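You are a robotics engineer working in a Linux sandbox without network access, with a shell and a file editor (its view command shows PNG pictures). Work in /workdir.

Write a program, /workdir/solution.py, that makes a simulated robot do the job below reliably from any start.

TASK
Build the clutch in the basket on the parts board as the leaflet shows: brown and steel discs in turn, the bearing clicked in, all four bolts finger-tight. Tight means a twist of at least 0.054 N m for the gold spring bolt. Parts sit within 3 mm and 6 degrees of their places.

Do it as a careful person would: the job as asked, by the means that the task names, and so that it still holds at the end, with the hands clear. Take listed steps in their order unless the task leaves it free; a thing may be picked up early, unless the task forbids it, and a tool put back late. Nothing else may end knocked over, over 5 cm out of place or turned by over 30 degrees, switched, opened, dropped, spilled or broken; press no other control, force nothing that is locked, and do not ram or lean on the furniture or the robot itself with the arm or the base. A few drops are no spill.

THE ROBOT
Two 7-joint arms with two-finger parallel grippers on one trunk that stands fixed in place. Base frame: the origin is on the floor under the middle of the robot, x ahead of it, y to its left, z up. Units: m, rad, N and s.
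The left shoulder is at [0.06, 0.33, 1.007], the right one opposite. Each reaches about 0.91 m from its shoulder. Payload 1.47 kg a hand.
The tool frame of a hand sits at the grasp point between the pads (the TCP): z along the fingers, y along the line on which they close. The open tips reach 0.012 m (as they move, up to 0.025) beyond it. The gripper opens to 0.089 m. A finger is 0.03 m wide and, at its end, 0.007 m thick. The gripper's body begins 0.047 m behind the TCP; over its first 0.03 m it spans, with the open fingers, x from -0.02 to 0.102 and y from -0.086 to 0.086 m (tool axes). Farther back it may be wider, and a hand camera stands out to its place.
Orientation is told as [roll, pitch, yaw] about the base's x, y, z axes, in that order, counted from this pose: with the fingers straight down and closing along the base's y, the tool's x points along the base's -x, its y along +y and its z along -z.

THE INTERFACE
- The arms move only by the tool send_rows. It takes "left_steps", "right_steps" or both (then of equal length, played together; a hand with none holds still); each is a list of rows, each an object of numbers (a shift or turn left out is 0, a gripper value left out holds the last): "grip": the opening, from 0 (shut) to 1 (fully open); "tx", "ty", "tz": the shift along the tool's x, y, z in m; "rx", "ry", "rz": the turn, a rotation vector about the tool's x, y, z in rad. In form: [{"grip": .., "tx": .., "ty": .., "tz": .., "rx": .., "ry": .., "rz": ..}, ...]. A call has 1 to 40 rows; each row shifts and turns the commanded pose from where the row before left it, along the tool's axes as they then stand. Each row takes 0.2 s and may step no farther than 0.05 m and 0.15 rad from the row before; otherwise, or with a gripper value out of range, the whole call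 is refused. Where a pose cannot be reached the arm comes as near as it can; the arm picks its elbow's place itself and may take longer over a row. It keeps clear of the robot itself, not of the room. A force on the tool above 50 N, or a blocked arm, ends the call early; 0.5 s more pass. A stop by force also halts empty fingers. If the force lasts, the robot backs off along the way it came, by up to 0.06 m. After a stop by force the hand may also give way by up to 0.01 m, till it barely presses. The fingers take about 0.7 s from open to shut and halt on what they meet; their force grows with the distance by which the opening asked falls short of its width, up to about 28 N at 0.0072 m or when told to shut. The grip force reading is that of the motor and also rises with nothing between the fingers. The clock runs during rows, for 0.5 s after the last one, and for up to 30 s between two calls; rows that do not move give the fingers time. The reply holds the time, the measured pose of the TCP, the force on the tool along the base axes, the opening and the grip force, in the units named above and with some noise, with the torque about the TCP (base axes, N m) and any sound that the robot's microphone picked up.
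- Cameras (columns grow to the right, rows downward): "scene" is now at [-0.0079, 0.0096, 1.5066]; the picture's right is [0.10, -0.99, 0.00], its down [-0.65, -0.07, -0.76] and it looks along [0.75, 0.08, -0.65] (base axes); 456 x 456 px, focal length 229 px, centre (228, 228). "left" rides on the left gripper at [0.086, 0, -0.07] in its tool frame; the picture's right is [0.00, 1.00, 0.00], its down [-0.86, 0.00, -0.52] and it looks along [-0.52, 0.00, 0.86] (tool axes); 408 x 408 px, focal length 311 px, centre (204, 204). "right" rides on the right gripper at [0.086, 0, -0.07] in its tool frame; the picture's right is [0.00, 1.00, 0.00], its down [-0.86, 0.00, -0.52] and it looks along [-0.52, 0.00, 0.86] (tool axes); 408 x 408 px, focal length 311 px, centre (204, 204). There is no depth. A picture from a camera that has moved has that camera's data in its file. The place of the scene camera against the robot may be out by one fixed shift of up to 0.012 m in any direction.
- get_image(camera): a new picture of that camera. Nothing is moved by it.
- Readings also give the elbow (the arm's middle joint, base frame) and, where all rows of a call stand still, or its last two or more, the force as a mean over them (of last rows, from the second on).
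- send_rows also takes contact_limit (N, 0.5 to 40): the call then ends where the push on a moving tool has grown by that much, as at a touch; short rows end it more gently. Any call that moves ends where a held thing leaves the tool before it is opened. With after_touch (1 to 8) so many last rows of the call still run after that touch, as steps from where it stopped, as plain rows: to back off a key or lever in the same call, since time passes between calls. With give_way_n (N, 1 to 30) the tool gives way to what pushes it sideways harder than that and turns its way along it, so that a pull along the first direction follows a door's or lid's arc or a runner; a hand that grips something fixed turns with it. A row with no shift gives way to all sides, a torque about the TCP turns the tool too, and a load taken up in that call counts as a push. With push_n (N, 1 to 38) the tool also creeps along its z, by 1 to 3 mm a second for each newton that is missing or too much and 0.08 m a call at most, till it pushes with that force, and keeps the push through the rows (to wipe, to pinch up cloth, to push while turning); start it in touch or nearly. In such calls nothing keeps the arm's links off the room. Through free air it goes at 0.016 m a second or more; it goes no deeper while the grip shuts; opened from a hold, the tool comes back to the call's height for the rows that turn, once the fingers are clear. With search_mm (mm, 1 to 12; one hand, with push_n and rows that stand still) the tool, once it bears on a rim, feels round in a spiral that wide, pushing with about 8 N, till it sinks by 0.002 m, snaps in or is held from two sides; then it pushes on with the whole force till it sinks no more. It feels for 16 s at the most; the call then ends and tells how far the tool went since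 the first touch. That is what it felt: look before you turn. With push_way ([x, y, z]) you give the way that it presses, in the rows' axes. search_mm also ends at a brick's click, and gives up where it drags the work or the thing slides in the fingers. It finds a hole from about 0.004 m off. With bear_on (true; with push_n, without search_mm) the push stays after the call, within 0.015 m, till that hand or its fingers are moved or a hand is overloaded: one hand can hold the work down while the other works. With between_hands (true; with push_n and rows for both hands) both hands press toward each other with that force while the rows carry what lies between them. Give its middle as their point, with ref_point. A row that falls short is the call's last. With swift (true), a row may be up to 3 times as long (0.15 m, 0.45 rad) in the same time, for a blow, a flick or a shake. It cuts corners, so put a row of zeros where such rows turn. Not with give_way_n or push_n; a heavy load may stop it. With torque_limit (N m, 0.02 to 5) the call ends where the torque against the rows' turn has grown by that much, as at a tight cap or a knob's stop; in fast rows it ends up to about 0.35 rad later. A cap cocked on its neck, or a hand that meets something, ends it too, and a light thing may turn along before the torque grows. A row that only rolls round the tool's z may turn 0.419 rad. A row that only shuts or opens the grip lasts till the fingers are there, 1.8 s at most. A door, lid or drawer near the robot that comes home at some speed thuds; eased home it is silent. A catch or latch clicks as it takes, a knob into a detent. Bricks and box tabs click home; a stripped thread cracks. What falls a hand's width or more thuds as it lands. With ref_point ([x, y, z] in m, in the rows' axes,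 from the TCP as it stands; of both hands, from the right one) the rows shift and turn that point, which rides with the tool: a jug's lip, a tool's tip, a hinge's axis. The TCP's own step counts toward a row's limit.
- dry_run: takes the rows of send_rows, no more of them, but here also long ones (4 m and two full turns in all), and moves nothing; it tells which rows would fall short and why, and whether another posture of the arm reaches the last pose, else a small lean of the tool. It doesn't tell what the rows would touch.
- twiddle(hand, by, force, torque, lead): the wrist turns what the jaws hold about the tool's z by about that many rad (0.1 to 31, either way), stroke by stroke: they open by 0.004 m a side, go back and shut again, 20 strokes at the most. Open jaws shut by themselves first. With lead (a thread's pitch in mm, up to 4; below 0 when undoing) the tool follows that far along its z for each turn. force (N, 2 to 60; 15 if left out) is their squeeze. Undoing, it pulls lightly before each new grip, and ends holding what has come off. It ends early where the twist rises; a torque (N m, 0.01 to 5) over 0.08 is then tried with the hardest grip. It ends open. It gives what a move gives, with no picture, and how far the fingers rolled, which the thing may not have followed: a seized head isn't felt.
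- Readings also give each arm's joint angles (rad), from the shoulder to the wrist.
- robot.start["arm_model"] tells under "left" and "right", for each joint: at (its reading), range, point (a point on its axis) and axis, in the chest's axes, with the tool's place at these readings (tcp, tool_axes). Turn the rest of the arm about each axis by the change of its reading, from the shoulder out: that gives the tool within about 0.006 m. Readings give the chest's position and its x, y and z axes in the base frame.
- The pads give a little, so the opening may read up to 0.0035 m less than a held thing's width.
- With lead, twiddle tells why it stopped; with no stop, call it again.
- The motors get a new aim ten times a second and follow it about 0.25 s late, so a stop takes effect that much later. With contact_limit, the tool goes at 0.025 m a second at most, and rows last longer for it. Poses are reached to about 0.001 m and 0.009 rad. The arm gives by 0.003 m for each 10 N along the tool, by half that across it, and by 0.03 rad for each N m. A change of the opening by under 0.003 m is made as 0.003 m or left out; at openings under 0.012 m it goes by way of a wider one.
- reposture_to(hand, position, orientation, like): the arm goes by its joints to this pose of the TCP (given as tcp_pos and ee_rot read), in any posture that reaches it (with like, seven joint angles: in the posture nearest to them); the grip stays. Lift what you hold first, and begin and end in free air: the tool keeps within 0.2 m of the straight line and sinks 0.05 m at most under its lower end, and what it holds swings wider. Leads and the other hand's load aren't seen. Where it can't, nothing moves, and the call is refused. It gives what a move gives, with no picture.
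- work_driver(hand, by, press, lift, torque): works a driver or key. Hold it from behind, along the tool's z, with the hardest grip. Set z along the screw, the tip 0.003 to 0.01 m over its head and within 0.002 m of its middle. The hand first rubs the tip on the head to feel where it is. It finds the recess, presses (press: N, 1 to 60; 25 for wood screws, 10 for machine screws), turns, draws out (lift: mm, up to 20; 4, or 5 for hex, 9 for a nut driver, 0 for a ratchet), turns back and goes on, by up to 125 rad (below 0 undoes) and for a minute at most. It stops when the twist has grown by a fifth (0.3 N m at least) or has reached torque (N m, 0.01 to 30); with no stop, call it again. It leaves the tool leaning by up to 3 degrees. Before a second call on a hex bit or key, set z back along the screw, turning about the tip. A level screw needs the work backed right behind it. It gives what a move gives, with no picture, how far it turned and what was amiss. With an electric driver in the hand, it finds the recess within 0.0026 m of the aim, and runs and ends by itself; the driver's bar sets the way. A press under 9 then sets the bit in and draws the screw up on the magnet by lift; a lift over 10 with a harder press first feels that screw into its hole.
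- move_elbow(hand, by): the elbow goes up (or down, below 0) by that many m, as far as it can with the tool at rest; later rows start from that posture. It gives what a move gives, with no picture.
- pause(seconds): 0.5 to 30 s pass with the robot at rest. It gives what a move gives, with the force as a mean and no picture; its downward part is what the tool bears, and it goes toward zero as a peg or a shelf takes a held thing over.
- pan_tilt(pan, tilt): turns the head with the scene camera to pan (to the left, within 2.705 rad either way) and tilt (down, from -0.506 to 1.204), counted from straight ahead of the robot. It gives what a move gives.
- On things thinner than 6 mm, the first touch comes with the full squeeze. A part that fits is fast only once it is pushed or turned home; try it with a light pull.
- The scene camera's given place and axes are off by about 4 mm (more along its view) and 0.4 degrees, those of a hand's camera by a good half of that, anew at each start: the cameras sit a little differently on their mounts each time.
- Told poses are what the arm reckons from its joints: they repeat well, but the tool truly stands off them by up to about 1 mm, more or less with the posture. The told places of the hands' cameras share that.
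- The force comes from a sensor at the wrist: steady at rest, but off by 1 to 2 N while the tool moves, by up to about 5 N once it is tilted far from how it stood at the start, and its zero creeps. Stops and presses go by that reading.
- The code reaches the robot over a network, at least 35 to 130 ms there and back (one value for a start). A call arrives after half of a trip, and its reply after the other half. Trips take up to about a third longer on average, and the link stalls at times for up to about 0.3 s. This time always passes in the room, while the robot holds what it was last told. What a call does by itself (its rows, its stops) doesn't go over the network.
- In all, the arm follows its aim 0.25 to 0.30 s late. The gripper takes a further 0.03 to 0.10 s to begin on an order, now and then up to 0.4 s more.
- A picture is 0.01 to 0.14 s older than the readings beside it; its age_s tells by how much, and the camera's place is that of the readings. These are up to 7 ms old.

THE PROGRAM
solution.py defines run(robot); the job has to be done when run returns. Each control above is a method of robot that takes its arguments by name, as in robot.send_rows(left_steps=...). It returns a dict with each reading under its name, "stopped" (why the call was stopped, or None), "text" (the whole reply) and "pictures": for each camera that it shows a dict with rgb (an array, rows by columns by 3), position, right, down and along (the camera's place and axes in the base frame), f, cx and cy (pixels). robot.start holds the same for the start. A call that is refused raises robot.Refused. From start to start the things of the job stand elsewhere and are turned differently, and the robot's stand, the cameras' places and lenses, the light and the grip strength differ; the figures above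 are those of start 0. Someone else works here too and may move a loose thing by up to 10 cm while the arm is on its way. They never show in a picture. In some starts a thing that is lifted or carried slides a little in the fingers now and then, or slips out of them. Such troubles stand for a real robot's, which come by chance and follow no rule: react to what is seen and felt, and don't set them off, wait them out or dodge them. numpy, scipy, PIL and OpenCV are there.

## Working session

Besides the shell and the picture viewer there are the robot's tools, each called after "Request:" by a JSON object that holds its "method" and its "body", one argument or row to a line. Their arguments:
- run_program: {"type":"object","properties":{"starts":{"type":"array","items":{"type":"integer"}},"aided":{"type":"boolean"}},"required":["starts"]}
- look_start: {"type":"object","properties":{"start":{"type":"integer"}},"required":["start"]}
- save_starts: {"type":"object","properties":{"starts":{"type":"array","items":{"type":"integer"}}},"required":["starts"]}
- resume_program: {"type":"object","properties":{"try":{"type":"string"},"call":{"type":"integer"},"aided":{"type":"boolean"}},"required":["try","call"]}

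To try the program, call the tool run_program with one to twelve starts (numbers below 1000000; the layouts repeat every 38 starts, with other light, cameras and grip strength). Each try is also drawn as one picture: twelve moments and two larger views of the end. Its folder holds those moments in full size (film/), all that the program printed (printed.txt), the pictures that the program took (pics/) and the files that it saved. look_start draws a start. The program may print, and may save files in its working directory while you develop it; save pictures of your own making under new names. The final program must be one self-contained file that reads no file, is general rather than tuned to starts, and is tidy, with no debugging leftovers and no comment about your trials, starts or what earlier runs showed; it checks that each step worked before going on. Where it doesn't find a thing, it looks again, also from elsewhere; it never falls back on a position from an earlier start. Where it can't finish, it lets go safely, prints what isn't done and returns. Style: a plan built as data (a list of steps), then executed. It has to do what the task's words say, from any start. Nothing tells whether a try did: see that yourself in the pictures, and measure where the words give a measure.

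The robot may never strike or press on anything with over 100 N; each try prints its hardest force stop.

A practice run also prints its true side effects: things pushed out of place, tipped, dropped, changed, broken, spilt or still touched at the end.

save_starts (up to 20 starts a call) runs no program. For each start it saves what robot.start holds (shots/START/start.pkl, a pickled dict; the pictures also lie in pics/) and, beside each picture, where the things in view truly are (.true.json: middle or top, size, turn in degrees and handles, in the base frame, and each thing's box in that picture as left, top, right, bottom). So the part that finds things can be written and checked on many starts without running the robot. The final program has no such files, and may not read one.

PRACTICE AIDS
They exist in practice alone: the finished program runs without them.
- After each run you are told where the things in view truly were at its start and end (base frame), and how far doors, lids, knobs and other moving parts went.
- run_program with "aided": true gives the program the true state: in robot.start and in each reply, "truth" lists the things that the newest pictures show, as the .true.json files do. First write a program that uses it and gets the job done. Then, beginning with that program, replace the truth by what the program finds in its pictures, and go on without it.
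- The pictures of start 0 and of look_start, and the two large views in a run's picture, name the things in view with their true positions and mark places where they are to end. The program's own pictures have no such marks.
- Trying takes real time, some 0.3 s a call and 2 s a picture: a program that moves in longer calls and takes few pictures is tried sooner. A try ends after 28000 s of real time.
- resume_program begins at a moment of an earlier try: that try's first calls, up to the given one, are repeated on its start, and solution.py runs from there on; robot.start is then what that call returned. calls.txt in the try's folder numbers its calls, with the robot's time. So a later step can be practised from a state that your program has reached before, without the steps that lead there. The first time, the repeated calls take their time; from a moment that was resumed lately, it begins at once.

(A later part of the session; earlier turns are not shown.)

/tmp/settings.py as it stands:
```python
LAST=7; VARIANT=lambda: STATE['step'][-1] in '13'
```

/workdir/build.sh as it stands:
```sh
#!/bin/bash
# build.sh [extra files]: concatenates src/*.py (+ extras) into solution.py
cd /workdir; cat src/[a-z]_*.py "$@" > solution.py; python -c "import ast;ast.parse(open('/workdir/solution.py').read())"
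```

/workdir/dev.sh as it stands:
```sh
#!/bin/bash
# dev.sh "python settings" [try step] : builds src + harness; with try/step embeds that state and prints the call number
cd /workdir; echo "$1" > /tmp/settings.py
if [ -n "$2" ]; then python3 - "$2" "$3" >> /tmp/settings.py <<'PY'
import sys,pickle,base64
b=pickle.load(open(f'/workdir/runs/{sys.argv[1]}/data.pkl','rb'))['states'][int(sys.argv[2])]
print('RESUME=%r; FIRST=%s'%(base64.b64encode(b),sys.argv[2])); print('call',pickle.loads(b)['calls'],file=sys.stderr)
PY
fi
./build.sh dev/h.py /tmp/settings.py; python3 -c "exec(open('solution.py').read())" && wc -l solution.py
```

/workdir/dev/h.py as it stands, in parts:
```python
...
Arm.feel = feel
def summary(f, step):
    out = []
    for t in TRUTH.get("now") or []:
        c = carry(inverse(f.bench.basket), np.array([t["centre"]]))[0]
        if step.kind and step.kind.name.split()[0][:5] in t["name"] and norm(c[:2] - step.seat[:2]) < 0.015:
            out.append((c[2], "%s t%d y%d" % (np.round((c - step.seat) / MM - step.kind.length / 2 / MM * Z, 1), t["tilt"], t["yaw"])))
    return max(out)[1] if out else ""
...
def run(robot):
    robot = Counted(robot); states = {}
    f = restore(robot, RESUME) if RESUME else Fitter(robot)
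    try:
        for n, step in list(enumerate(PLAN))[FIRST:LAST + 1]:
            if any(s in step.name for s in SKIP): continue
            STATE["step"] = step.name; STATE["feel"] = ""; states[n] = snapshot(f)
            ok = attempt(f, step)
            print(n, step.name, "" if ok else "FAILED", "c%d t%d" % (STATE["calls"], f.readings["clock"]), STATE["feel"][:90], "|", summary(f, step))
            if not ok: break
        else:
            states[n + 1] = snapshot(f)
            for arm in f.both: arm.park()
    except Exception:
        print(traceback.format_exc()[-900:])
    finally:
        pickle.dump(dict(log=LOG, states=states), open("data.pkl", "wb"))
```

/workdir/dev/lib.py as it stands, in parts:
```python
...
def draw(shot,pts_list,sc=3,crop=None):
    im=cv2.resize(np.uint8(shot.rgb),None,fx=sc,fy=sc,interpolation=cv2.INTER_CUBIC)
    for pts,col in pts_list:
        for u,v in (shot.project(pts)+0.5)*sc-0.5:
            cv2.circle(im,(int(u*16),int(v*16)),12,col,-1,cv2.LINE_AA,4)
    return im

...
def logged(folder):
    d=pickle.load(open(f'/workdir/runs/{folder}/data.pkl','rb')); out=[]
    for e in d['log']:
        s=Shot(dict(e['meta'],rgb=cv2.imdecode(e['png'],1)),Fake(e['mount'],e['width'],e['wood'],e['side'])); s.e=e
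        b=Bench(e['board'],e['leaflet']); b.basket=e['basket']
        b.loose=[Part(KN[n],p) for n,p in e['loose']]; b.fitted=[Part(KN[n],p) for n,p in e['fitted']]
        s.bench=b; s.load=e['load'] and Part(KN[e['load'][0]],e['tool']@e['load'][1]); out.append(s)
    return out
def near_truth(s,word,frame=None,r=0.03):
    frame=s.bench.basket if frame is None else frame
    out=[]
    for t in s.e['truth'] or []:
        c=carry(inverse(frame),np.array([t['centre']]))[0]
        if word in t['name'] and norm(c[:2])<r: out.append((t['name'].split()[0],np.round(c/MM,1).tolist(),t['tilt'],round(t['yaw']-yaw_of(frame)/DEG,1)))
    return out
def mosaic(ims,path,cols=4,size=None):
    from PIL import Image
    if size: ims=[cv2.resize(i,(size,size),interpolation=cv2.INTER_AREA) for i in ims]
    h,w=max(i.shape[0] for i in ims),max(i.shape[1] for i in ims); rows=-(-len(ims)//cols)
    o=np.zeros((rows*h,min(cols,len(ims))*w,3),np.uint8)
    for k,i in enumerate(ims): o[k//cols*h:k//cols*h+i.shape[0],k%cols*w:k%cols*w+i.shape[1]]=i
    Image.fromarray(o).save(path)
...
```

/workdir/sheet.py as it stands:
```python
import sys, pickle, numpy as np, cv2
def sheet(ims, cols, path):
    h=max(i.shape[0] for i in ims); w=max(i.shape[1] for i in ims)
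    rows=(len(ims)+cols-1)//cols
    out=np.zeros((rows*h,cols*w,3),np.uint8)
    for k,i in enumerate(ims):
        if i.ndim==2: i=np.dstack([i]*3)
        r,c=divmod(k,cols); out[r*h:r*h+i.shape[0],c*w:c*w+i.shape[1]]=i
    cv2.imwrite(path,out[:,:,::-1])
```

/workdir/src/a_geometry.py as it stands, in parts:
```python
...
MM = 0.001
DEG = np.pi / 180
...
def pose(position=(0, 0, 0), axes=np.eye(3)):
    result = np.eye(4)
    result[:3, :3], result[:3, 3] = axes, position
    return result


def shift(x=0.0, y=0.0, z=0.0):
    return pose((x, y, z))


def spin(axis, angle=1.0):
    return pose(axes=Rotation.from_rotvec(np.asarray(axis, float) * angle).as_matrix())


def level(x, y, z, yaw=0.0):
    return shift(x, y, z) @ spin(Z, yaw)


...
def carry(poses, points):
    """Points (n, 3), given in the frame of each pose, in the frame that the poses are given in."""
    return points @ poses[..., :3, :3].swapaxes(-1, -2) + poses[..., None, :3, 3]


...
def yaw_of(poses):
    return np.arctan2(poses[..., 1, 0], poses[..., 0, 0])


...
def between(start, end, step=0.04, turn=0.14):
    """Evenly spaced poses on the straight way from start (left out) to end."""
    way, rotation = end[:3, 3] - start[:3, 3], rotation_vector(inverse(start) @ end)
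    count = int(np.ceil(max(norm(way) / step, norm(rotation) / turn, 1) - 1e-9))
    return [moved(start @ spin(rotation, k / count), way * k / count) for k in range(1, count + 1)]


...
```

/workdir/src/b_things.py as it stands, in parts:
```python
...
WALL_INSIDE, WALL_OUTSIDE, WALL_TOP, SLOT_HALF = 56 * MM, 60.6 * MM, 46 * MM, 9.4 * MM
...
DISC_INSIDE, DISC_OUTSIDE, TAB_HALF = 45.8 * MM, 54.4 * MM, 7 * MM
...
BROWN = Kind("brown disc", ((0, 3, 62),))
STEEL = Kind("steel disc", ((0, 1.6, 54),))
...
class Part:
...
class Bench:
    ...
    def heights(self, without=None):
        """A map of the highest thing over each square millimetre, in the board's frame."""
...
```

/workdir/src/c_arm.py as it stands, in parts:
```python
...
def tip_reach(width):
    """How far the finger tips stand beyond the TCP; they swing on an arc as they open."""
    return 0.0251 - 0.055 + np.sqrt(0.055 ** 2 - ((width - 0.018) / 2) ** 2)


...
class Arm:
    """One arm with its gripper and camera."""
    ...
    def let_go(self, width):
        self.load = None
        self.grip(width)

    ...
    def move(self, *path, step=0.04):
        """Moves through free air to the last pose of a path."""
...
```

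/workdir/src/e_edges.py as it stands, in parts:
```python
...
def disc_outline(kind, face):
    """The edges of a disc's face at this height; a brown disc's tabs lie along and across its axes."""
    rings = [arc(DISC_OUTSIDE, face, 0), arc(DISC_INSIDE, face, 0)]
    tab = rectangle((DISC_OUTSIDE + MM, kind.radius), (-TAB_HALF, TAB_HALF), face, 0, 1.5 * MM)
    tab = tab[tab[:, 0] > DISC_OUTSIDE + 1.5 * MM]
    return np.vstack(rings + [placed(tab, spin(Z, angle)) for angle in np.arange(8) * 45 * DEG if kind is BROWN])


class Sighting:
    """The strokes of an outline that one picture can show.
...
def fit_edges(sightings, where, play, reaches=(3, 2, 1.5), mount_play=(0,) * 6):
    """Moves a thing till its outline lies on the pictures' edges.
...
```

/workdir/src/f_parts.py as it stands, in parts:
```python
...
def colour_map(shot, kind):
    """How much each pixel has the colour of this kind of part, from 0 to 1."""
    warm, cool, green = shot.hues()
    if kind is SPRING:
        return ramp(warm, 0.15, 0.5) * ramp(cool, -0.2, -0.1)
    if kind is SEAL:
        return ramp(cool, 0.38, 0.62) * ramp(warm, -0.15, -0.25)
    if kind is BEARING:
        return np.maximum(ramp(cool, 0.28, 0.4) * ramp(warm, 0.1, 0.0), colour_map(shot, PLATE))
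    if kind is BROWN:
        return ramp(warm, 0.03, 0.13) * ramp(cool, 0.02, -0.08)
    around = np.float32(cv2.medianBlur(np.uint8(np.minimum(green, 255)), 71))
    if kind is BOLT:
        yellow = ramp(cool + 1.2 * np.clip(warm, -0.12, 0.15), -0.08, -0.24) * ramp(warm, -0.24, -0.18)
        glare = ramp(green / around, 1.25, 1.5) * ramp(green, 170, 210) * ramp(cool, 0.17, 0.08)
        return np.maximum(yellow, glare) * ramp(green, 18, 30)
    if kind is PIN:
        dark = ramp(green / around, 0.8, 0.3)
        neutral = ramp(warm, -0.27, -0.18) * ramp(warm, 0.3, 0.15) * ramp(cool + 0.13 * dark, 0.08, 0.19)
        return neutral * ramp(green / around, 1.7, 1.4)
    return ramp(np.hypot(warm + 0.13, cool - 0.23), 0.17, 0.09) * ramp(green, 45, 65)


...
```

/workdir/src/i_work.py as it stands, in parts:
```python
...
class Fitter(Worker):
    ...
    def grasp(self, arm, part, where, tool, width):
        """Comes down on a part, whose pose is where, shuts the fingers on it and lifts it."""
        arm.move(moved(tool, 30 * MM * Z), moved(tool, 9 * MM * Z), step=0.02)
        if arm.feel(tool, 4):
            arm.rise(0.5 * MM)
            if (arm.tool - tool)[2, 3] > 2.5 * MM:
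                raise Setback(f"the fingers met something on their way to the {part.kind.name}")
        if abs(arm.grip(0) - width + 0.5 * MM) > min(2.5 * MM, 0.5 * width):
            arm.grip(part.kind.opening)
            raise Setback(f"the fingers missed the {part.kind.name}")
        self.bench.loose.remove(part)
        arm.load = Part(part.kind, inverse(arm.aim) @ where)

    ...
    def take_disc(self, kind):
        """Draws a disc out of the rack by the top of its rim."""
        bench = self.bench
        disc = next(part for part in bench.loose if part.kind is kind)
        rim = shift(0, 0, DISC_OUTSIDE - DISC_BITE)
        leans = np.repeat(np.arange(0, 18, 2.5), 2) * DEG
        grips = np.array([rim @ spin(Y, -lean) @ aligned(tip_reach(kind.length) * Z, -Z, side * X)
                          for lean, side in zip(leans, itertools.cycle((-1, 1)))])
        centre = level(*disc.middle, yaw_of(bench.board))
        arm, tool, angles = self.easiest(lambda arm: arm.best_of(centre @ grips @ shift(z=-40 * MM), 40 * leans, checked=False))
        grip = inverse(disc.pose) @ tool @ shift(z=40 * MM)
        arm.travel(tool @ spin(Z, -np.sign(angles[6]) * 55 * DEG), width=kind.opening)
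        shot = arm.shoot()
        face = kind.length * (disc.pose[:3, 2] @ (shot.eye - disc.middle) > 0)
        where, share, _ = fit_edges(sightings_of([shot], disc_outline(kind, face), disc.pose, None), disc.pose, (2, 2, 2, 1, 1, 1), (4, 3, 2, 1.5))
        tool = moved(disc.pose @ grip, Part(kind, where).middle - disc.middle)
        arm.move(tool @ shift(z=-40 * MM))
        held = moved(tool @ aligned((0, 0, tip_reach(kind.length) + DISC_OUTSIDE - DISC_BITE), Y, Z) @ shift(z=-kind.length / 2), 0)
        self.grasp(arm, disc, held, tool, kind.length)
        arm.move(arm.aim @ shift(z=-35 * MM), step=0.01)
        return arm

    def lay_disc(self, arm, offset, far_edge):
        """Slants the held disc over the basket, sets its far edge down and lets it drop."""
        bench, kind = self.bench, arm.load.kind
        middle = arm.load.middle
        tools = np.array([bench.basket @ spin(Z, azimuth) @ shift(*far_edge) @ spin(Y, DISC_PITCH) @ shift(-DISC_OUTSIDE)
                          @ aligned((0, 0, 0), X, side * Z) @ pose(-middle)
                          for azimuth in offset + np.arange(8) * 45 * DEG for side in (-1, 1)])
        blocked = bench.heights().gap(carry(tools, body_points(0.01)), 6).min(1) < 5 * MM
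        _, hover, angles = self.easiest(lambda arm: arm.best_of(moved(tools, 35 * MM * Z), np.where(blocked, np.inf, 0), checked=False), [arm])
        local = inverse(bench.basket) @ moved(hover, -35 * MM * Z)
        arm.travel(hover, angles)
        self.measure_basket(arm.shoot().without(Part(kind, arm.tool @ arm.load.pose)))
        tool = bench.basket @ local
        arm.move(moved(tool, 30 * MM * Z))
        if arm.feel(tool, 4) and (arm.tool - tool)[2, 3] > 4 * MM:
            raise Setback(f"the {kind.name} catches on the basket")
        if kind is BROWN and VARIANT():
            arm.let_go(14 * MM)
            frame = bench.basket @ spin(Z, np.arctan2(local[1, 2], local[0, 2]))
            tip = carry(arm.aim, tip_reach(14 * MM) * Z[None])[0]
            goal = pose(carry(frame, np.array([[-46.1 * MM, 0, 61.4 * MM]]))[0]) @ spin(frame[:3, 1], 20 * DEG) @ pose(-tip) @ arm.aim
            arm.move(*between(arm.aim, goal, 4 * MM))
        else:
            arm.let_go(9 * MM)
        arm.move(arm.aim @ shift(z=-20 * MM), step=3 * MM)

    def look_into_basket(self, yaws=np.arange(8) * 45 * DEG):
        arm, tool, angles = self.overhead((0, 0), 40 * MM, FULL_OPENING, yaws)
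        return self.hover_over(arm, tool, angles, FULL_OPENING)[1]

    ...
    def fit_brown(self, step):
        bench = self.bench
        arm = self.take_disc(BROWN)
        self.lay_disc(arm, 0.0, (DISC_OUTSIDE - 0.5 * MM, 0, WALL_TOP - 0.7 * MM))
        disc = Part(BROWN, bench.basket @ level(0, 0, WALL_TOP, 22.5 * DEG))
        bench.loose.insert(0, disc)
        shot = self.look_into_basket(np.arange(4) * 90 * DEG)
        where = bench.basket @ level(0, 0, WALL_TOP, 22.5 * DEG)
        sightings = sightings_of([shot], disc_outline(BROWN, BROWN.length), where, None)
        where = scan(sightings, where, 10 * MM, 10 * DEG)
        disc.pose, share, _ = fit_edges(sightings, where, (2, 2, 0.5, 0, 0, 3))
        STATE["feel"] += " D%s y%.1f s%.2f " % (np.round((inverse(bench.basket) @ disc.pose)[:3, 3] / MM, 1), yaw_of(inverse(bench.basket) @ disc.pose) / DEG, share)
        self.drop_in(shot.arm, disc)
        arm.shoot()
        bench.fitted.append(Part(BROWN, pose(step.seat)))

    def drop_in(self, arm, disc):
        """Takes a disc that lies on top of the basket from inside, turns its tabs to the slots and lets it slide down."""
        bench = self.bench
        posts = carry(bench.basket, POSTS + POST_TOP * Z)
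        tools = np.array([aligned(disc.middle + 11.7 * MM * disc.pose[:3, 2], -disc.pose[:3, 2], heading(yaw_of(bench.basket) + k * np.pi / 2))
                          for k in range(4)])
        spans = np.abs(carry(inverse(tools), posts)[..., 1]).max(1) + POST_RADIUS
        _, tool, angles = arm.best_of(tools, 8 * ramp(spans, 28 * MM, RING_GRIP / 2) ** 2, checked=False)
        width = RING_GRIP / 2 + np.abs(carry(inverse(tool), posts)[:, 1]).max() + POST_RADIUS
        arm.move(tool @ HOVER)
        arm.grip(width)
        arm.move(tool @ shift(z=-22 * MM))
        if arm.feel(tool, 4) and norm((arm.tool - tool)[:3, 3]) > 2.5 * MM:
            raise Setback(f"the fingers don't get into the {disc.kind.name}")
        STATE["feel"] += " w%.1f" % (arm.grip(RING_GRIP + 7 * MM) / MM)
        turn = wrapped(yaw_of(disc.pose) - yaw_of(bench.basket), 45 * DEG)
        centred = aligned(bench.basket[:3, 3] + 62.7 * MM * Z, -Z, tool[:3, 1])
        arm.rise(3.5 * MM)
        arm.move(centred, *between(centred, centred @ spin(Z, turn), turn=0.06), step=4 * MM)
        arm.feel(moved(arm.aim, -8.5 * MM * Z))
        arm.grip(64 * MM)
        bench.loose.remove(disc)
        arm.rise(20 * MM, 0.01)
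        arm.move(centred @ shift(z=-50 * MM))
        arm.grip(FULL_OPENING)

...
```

View /tmp/v.png

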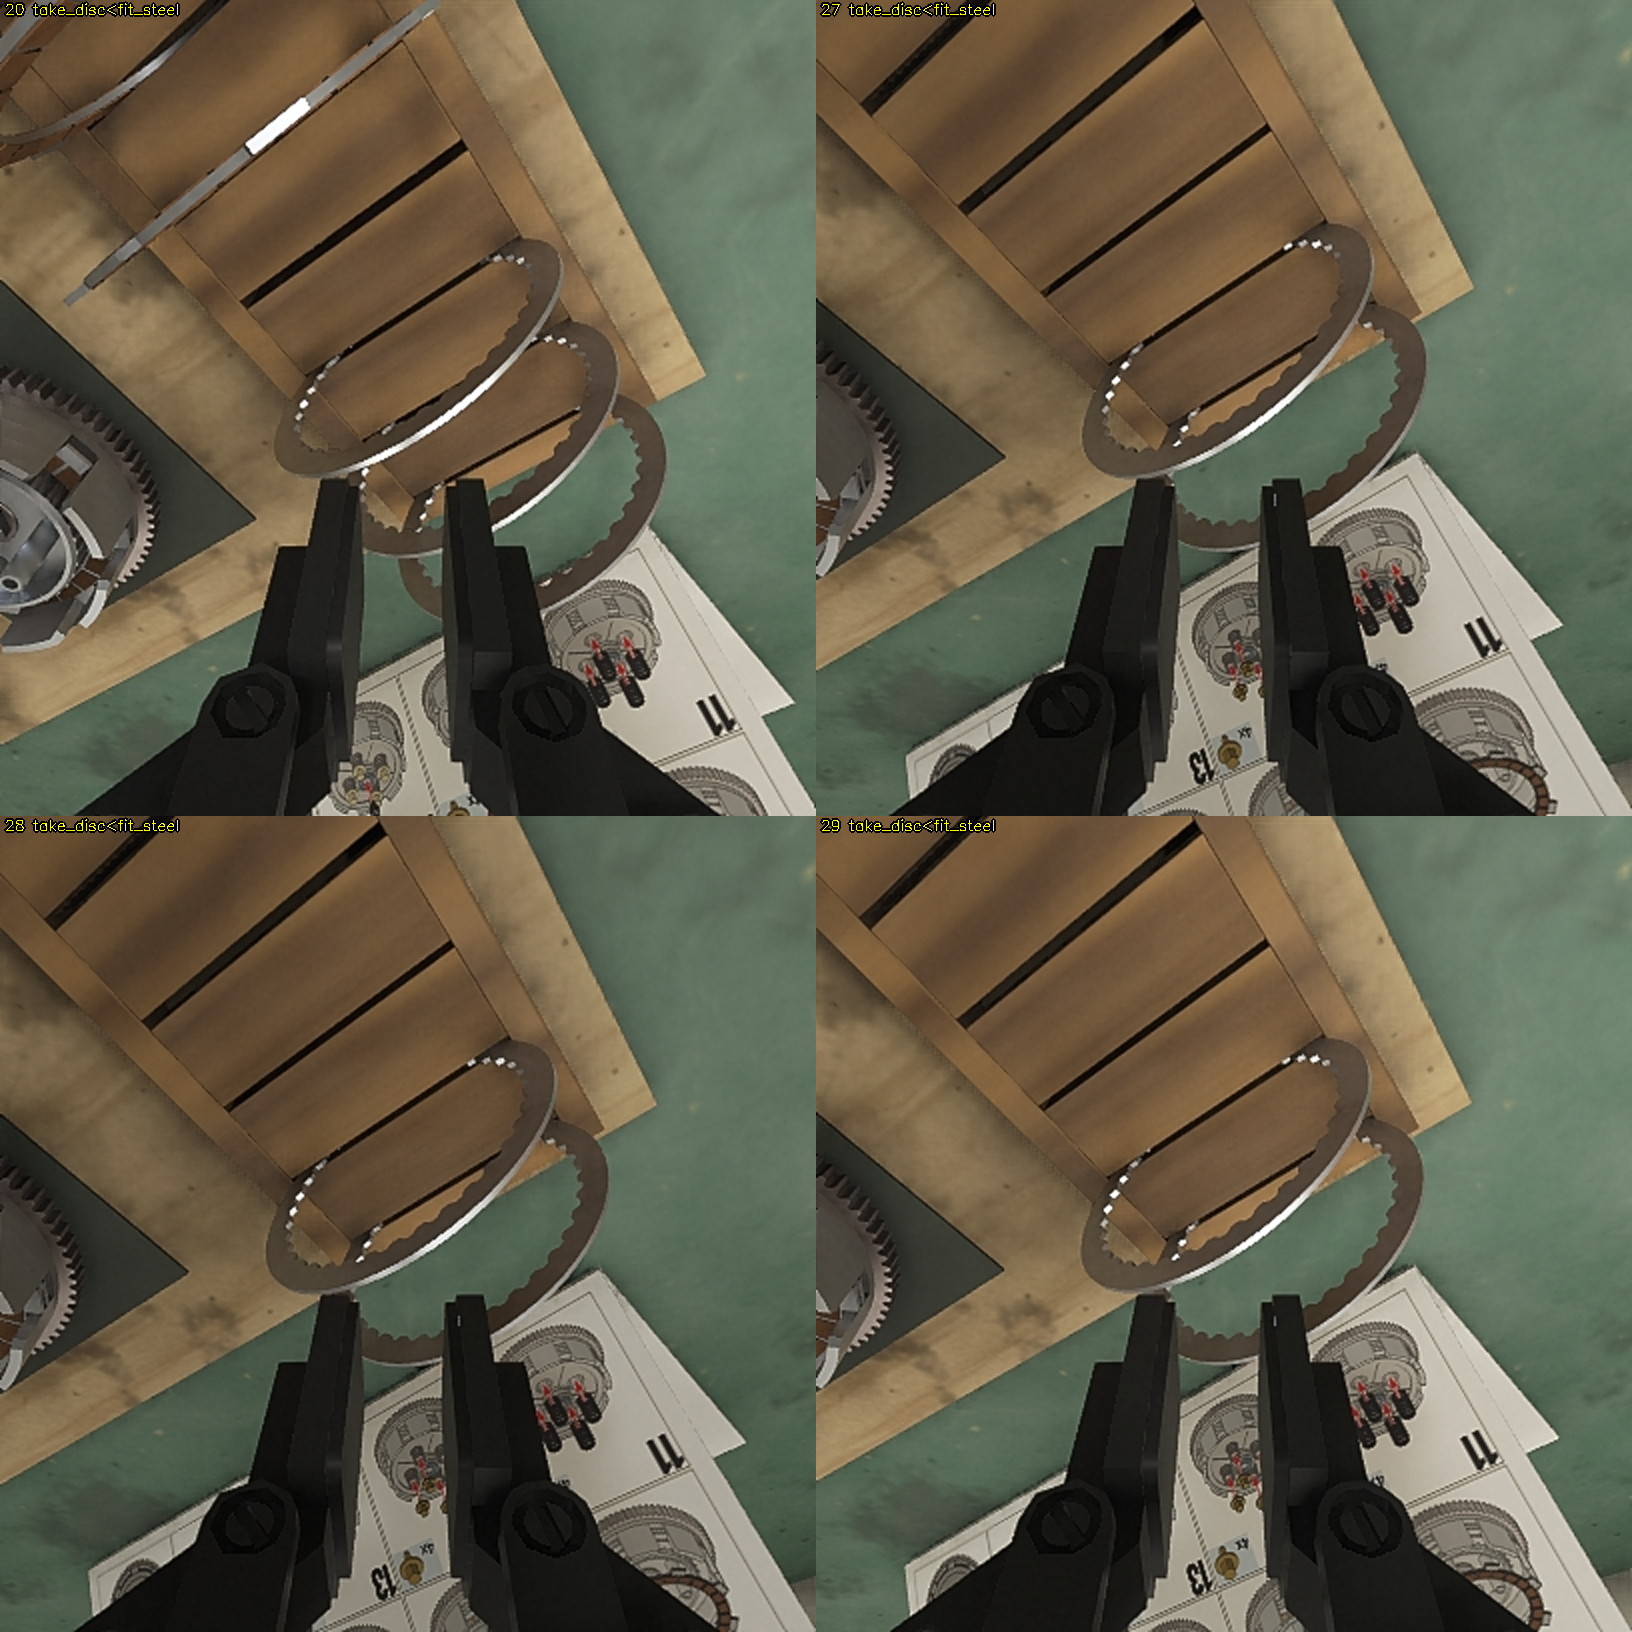

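```bash
cd /workdir && cat > dev/t20.py <<'EOF'
exec(open('/workdir/dev/lib.py').read())
ims=[]
for f in sys.argv[1:]:
  for s in logged(f):
    if not s.e['tag'].startswith('take_disc'): continue
    kind=BROWN if 'brown' in s.e['step'] else STEEL
    disc=next(p for p in s.bench.loose if p.kind is kind)
    face = kind.length * (disc.pose[:3, 2] @ (s.eye - disc.middle) > 0)
    res=[]
    for layers in (None,s.layers):
        o=disc_outline(kind, face)
        where, share, _ = fit_edges([Sighting(s,o,disc.pose,None,layers)], disc.pose, (2, 2, 2, 1, 1, 1), (4, 3, 2, 1.5))
        d=s.bench.board[:3,:3].T@(Part(kind,where).middle-disc.middle)/MM
        res.append("%s %.2f"%(np.round(d,1),share))
    t=near_truth(s,'disc',level(*disc.middle,yaw_of(s.bench.board)),0.01)
    print(f[-7:],s.e['step'],res,t[0][1] if t else None)
    ims.append(draw(s,[(carry(where,o[:,:3]),(0,255,0))],3)[200:800,300:900])
mosaic(ims[:6],'/tmp/v.png',3)
EOF
python3 dev/t20.py 027_start7 027_start2 027_start10 027_start20
```

```text
_start7 brown disc 1 ['[ 1.4 -1.1 -0.3] 0.56', '[ 1.5 -1.2 -0.5] 0.59'] [-0.1, -0.4, 0.1]
_start7 steel disc 1 ['[ 1.  -1.1 -0.1] 0.56', '[ 1.  -1.1 -0.2] 0.59'] [-0.1, -0.6, 0.1]
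_start7 brown disc 2 ['[ 1.6 -1.  -0.3] 0.52', '[ 1.7 -1.  -0.4] 0.54'] [-0.1, -0.3, 0.1]
_start7 steel disc 2 ['[ 1.  -1.1 -0.2] 0.54', '[ 1.  -1.1 -0.2] 0.58'] [-0.1, -0.7, 0.1]
_start7 steel disc 2 ['[ 1.5 -1.  -0.2] 0.56', '[ 1.5 -1.1 -0.2] 0.57'] [-0.1, -0.7, 0.1]
_start7 steel disc 2 ['[ 1.2 -1.1 -0.1] 0.57', '[ 1.2 -1.1 -0.2] 0.57'] [-0.1, -0.7, 0.1]
_start2 brown disc 1 ['[ 0.  -0.3 -1.4] 0.58', '[ 0.1 -0.3 -1.5] 0.58'] [-0.8, 1.4, 0.0]
_start2 steel disc 1 ['[-0.6  0.2 -1. ] 0.56', '[-0.6  0.2 -1. ] 0.59'] [-0.8, 1.4, 0.0]
_start2 brown disc 2 ['[-0.1 -0.1 -1.4] 0.56', '[-0.  -0.1 -1.6] 0.62'] [-0.8, 1.3, 0.0]
_start2 steel disc 2 ['[-0.9  0.2 -1. ] 0.56', '[-0.9  0.2 -1.1] 0.57'] [-0.8, 1.4, 0.0]
_start2 brown disc 3 ['[ 0.1 -0.4 -1.3] 0.57', '[ 0.2 -0.5 -1.5] 0.61'] [-0.8, 1.3, 0.0]
_start2 steel disc 3 ['[-0.9  0.5 -0.9] 0.57', '[-0.1 -0.2 -1.5] 0.49'] [-0.8, 1.5, 0.0]
_start2 brown disc 4 ['[-0.1 -0.5 -1.4] 0.53', '[-0.1 -0.4 -1.4] 0.57'] [-0.8, 1.3, 0.0]
start10 brown disc 1 ['[ 1.2 -0.4 -1.1] 0.50', '[ 1.2 -0.5 -1.1] 0.59'] [-0.1, 0.9, -0.1]
start10 steel disc 1 ['[ 0.6 -1.  -0.6] 0.59', '[ 0.6 -1.1 -0.6] 0.62'] [0.7, 0.9, -0.1]
start10 brown disc 2 ['[ 1.2 -0.4 -1. ] 0.53', '[ 1.3 -0.4 -1.2] 0.54'] [0.5, 0.9, -0.1]
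start10 brown disc 2 ['[ 1.  -0.3 -1.5] 0.78', '[ 1.  -0.3 -1.6] 0.81'] [-1.4, 9.1, -21.8]
start10 brown disc 2 ['[ 1.  -0.3 -1.4] 0.80', '[ 1.  -0.3 -1.6] 0.81'] [-1.4, 9.1, -21.8]
start20 brown disc 1 ['[ 1.4 -0.4 -1.1] 0.53', '[ 1.4 -0.4 -1.2] 0.61'] [0.2, -0.2, 0.5]
start20 steel disc 1 ['[ 0.9 -0.7 -0.6] 0.61', '[ 0.9 -0.7 -0.6] 0.61'] [0.2, -0.2, 0.5]
start20 brown disc 2 ['[ 1.5 -0.2 -1.4] 0.58', '[ 1.5 -0.2 -1.3] 0.61'] [0.2, -0.1, 0.5]
start20 steel disc 2 ['[ 0.8 -1.1 -0.5] 0.59', '[ 0.8 -1.1 -0.5] 0.58'] [0.2, -0.3, 0.5]
start20 brown disc 3 ['[ 1.4 -0.4 -1. ] 0.51', '[ 1.5 -0.5 -0.9] 0.57'] [0.2, 0.0, 0.5]
start20 steel disc 3 ['[ 0.7 -1.  -0.7] 0.56', '[ 0.6 -1.1 -0.6] 0.53'] [0.2, -0.4, 0.5]
start20 brown disc 4 ['[ 1.3 -0.4 -0.8] 0.55', '[ 1.4 -0.4 -1. ] 0.61'] [0.2, 0.1, 0.5]
```

View /tmp/v.png

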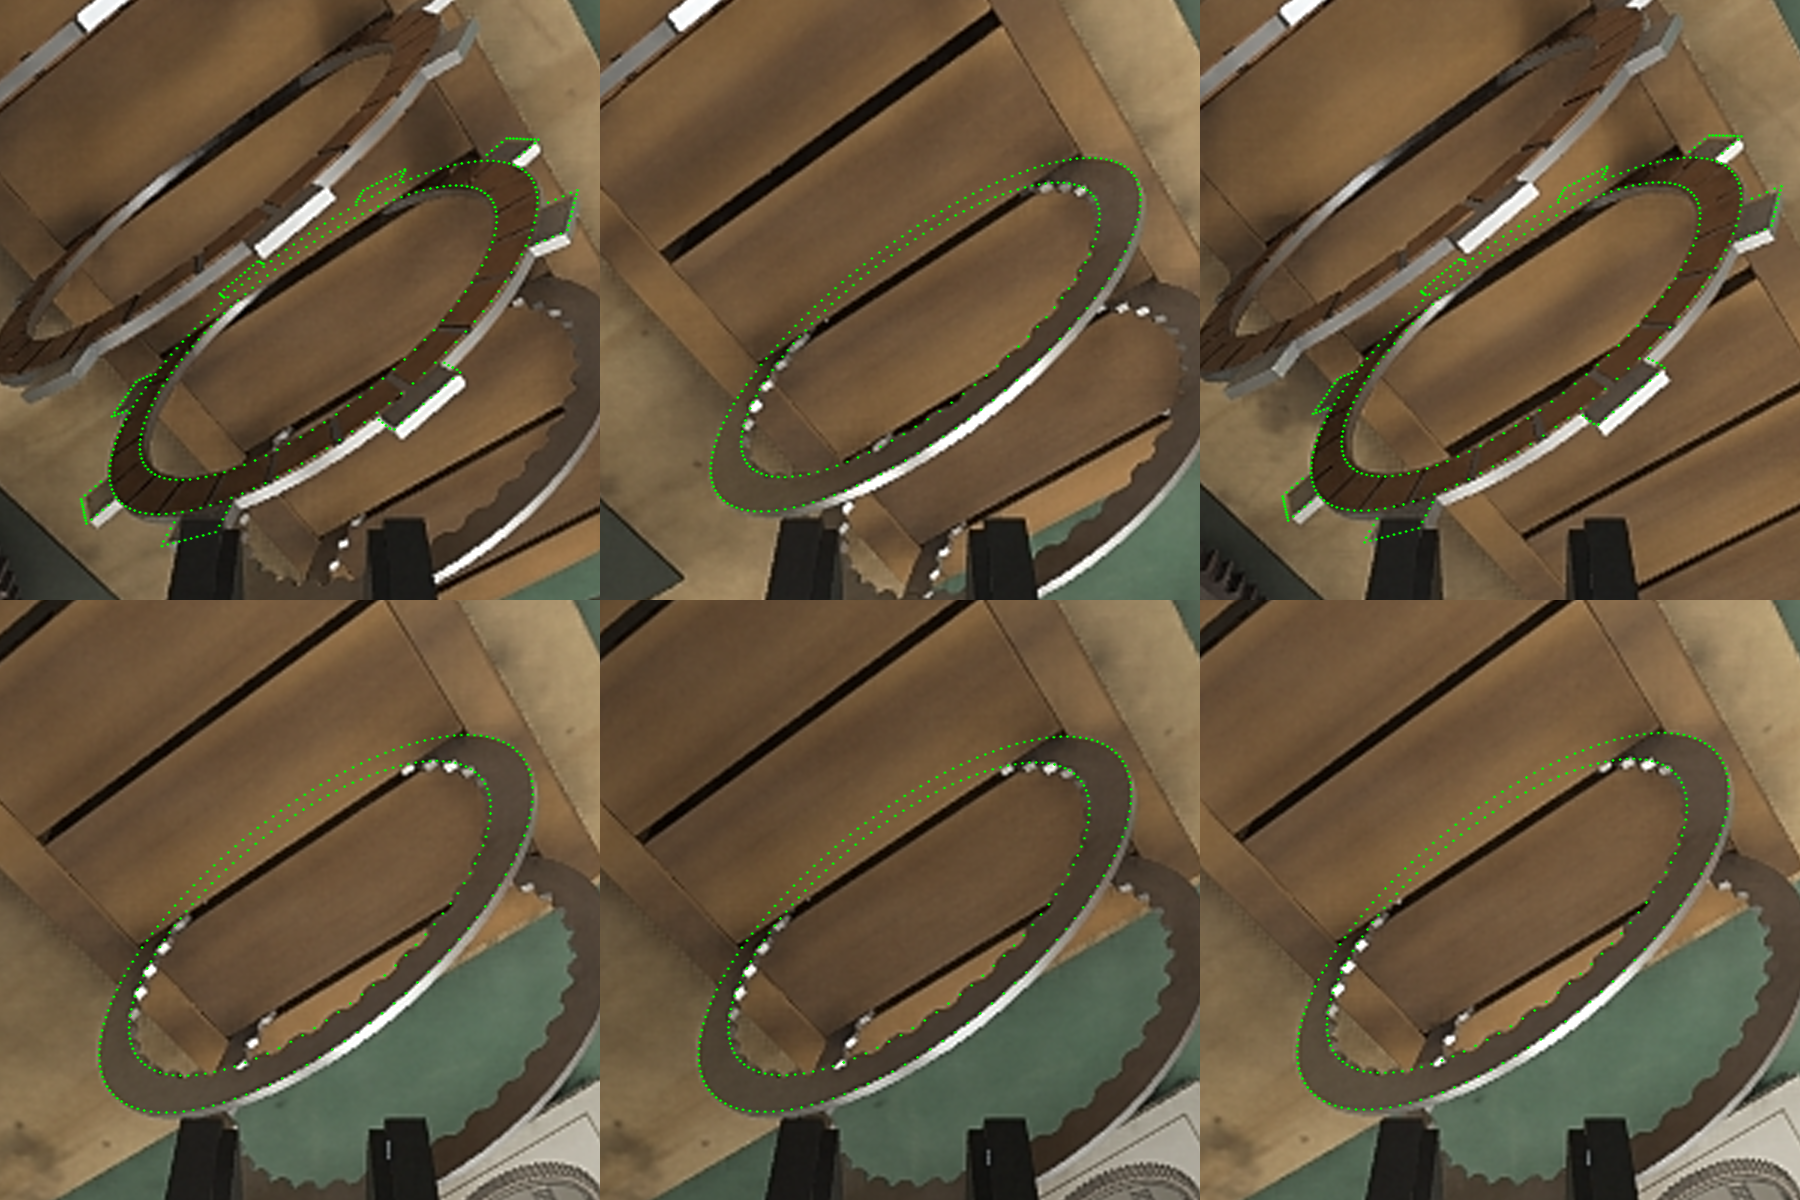

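```bash
cd /workdir && python3 - <<'EOF'
p='src/i_work.py'; s=open(p).read()
def rep(a,b):
    global s
    assert s.count(a)==1,(a,s.count(a)); s=s.replace(a,b)
rep("if abs(arm.grip(0) - width + 0.5 * MM) > min(2.5 * MM, 0.5 * width):","if not max(width - 3.5 * MM, 0.4 * MM) < arm.grip(0) < width + 2 * MM:")
a=s.index("        if kind is BROWN and VARIANT():"); b=s.index("    def look_into_basket")
s=s[:a]+'''        if kind is BROWN:
            arm.let_go(14 * MM)
            frame = bench.basket @ spin(Z, np.arctan2(local[1, 2], local[0, 2]))
            tips = arm.aim @ shift(z=tip_reach(14 * MM))
            lowered = pose((frame @ shift(-46.3 * MM, 0, 62 * MM))[:3, 3], (spin(frame[:3, 1], 20 * DEG) @ tips)[:3, :3])
            arm.move(*between(tips, lowered, 4 * MM) @ shift(z=-tip_reach(14 * MM)))
        else:
            arm.let_go(9 * MM)
        arm.move(arm.aim @ shift(z=-20 * MM), step=3 * MM)

'''+s[b:]
rep("(DISC_OUTSIDE - 0.5 * MM, 0, WALL_TOP - 0.7 * MM)","(51.6 * MM, 0, WALL_TOP + 3.5 * MM)")
rep("disc.middle + 11.7 * MM * disc.pose[:3, 2]","disc.middle + 13 * MM * disc.pose[:3, 2]")
rep("disc_outline(kind, face), disc.pose, None), disc.pose, (2, 2, 2, 1, 1, 1)","disc_outline(kind, face), disc.pose, bench.heights(without=disc)), disc.pose, (2, 2, 2, 1, 1, 1)")
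open(p,'w').write(s)
p='dev/h.py'; s=open(p).read()
rep("def summary(f, step):",'''_grip = Arm.grip
def grip(self, width):
    r = _grip(self, width)
    if width == 0: STATE["feel"] = STATE.get("feel", "") + " g%.1f" % (r / MM)
    return r
Arm.grip = grip
def summary(f, step):''')
rep('STATE["feel"][:90]','STATE["feel"][:130]')
open(p,'w').write(s)
EOF
sed -i 's/ STATE\["feel"\] += " w%.1f" % (arm.grip(RING_GRIP + 7 \* MM) \/ MM)/ arm.grip(RING_GRIP + 7 * MM)/' src/i_work.py; ./dev.sh "LAST=99"
```

```text
1870 solution.py
```

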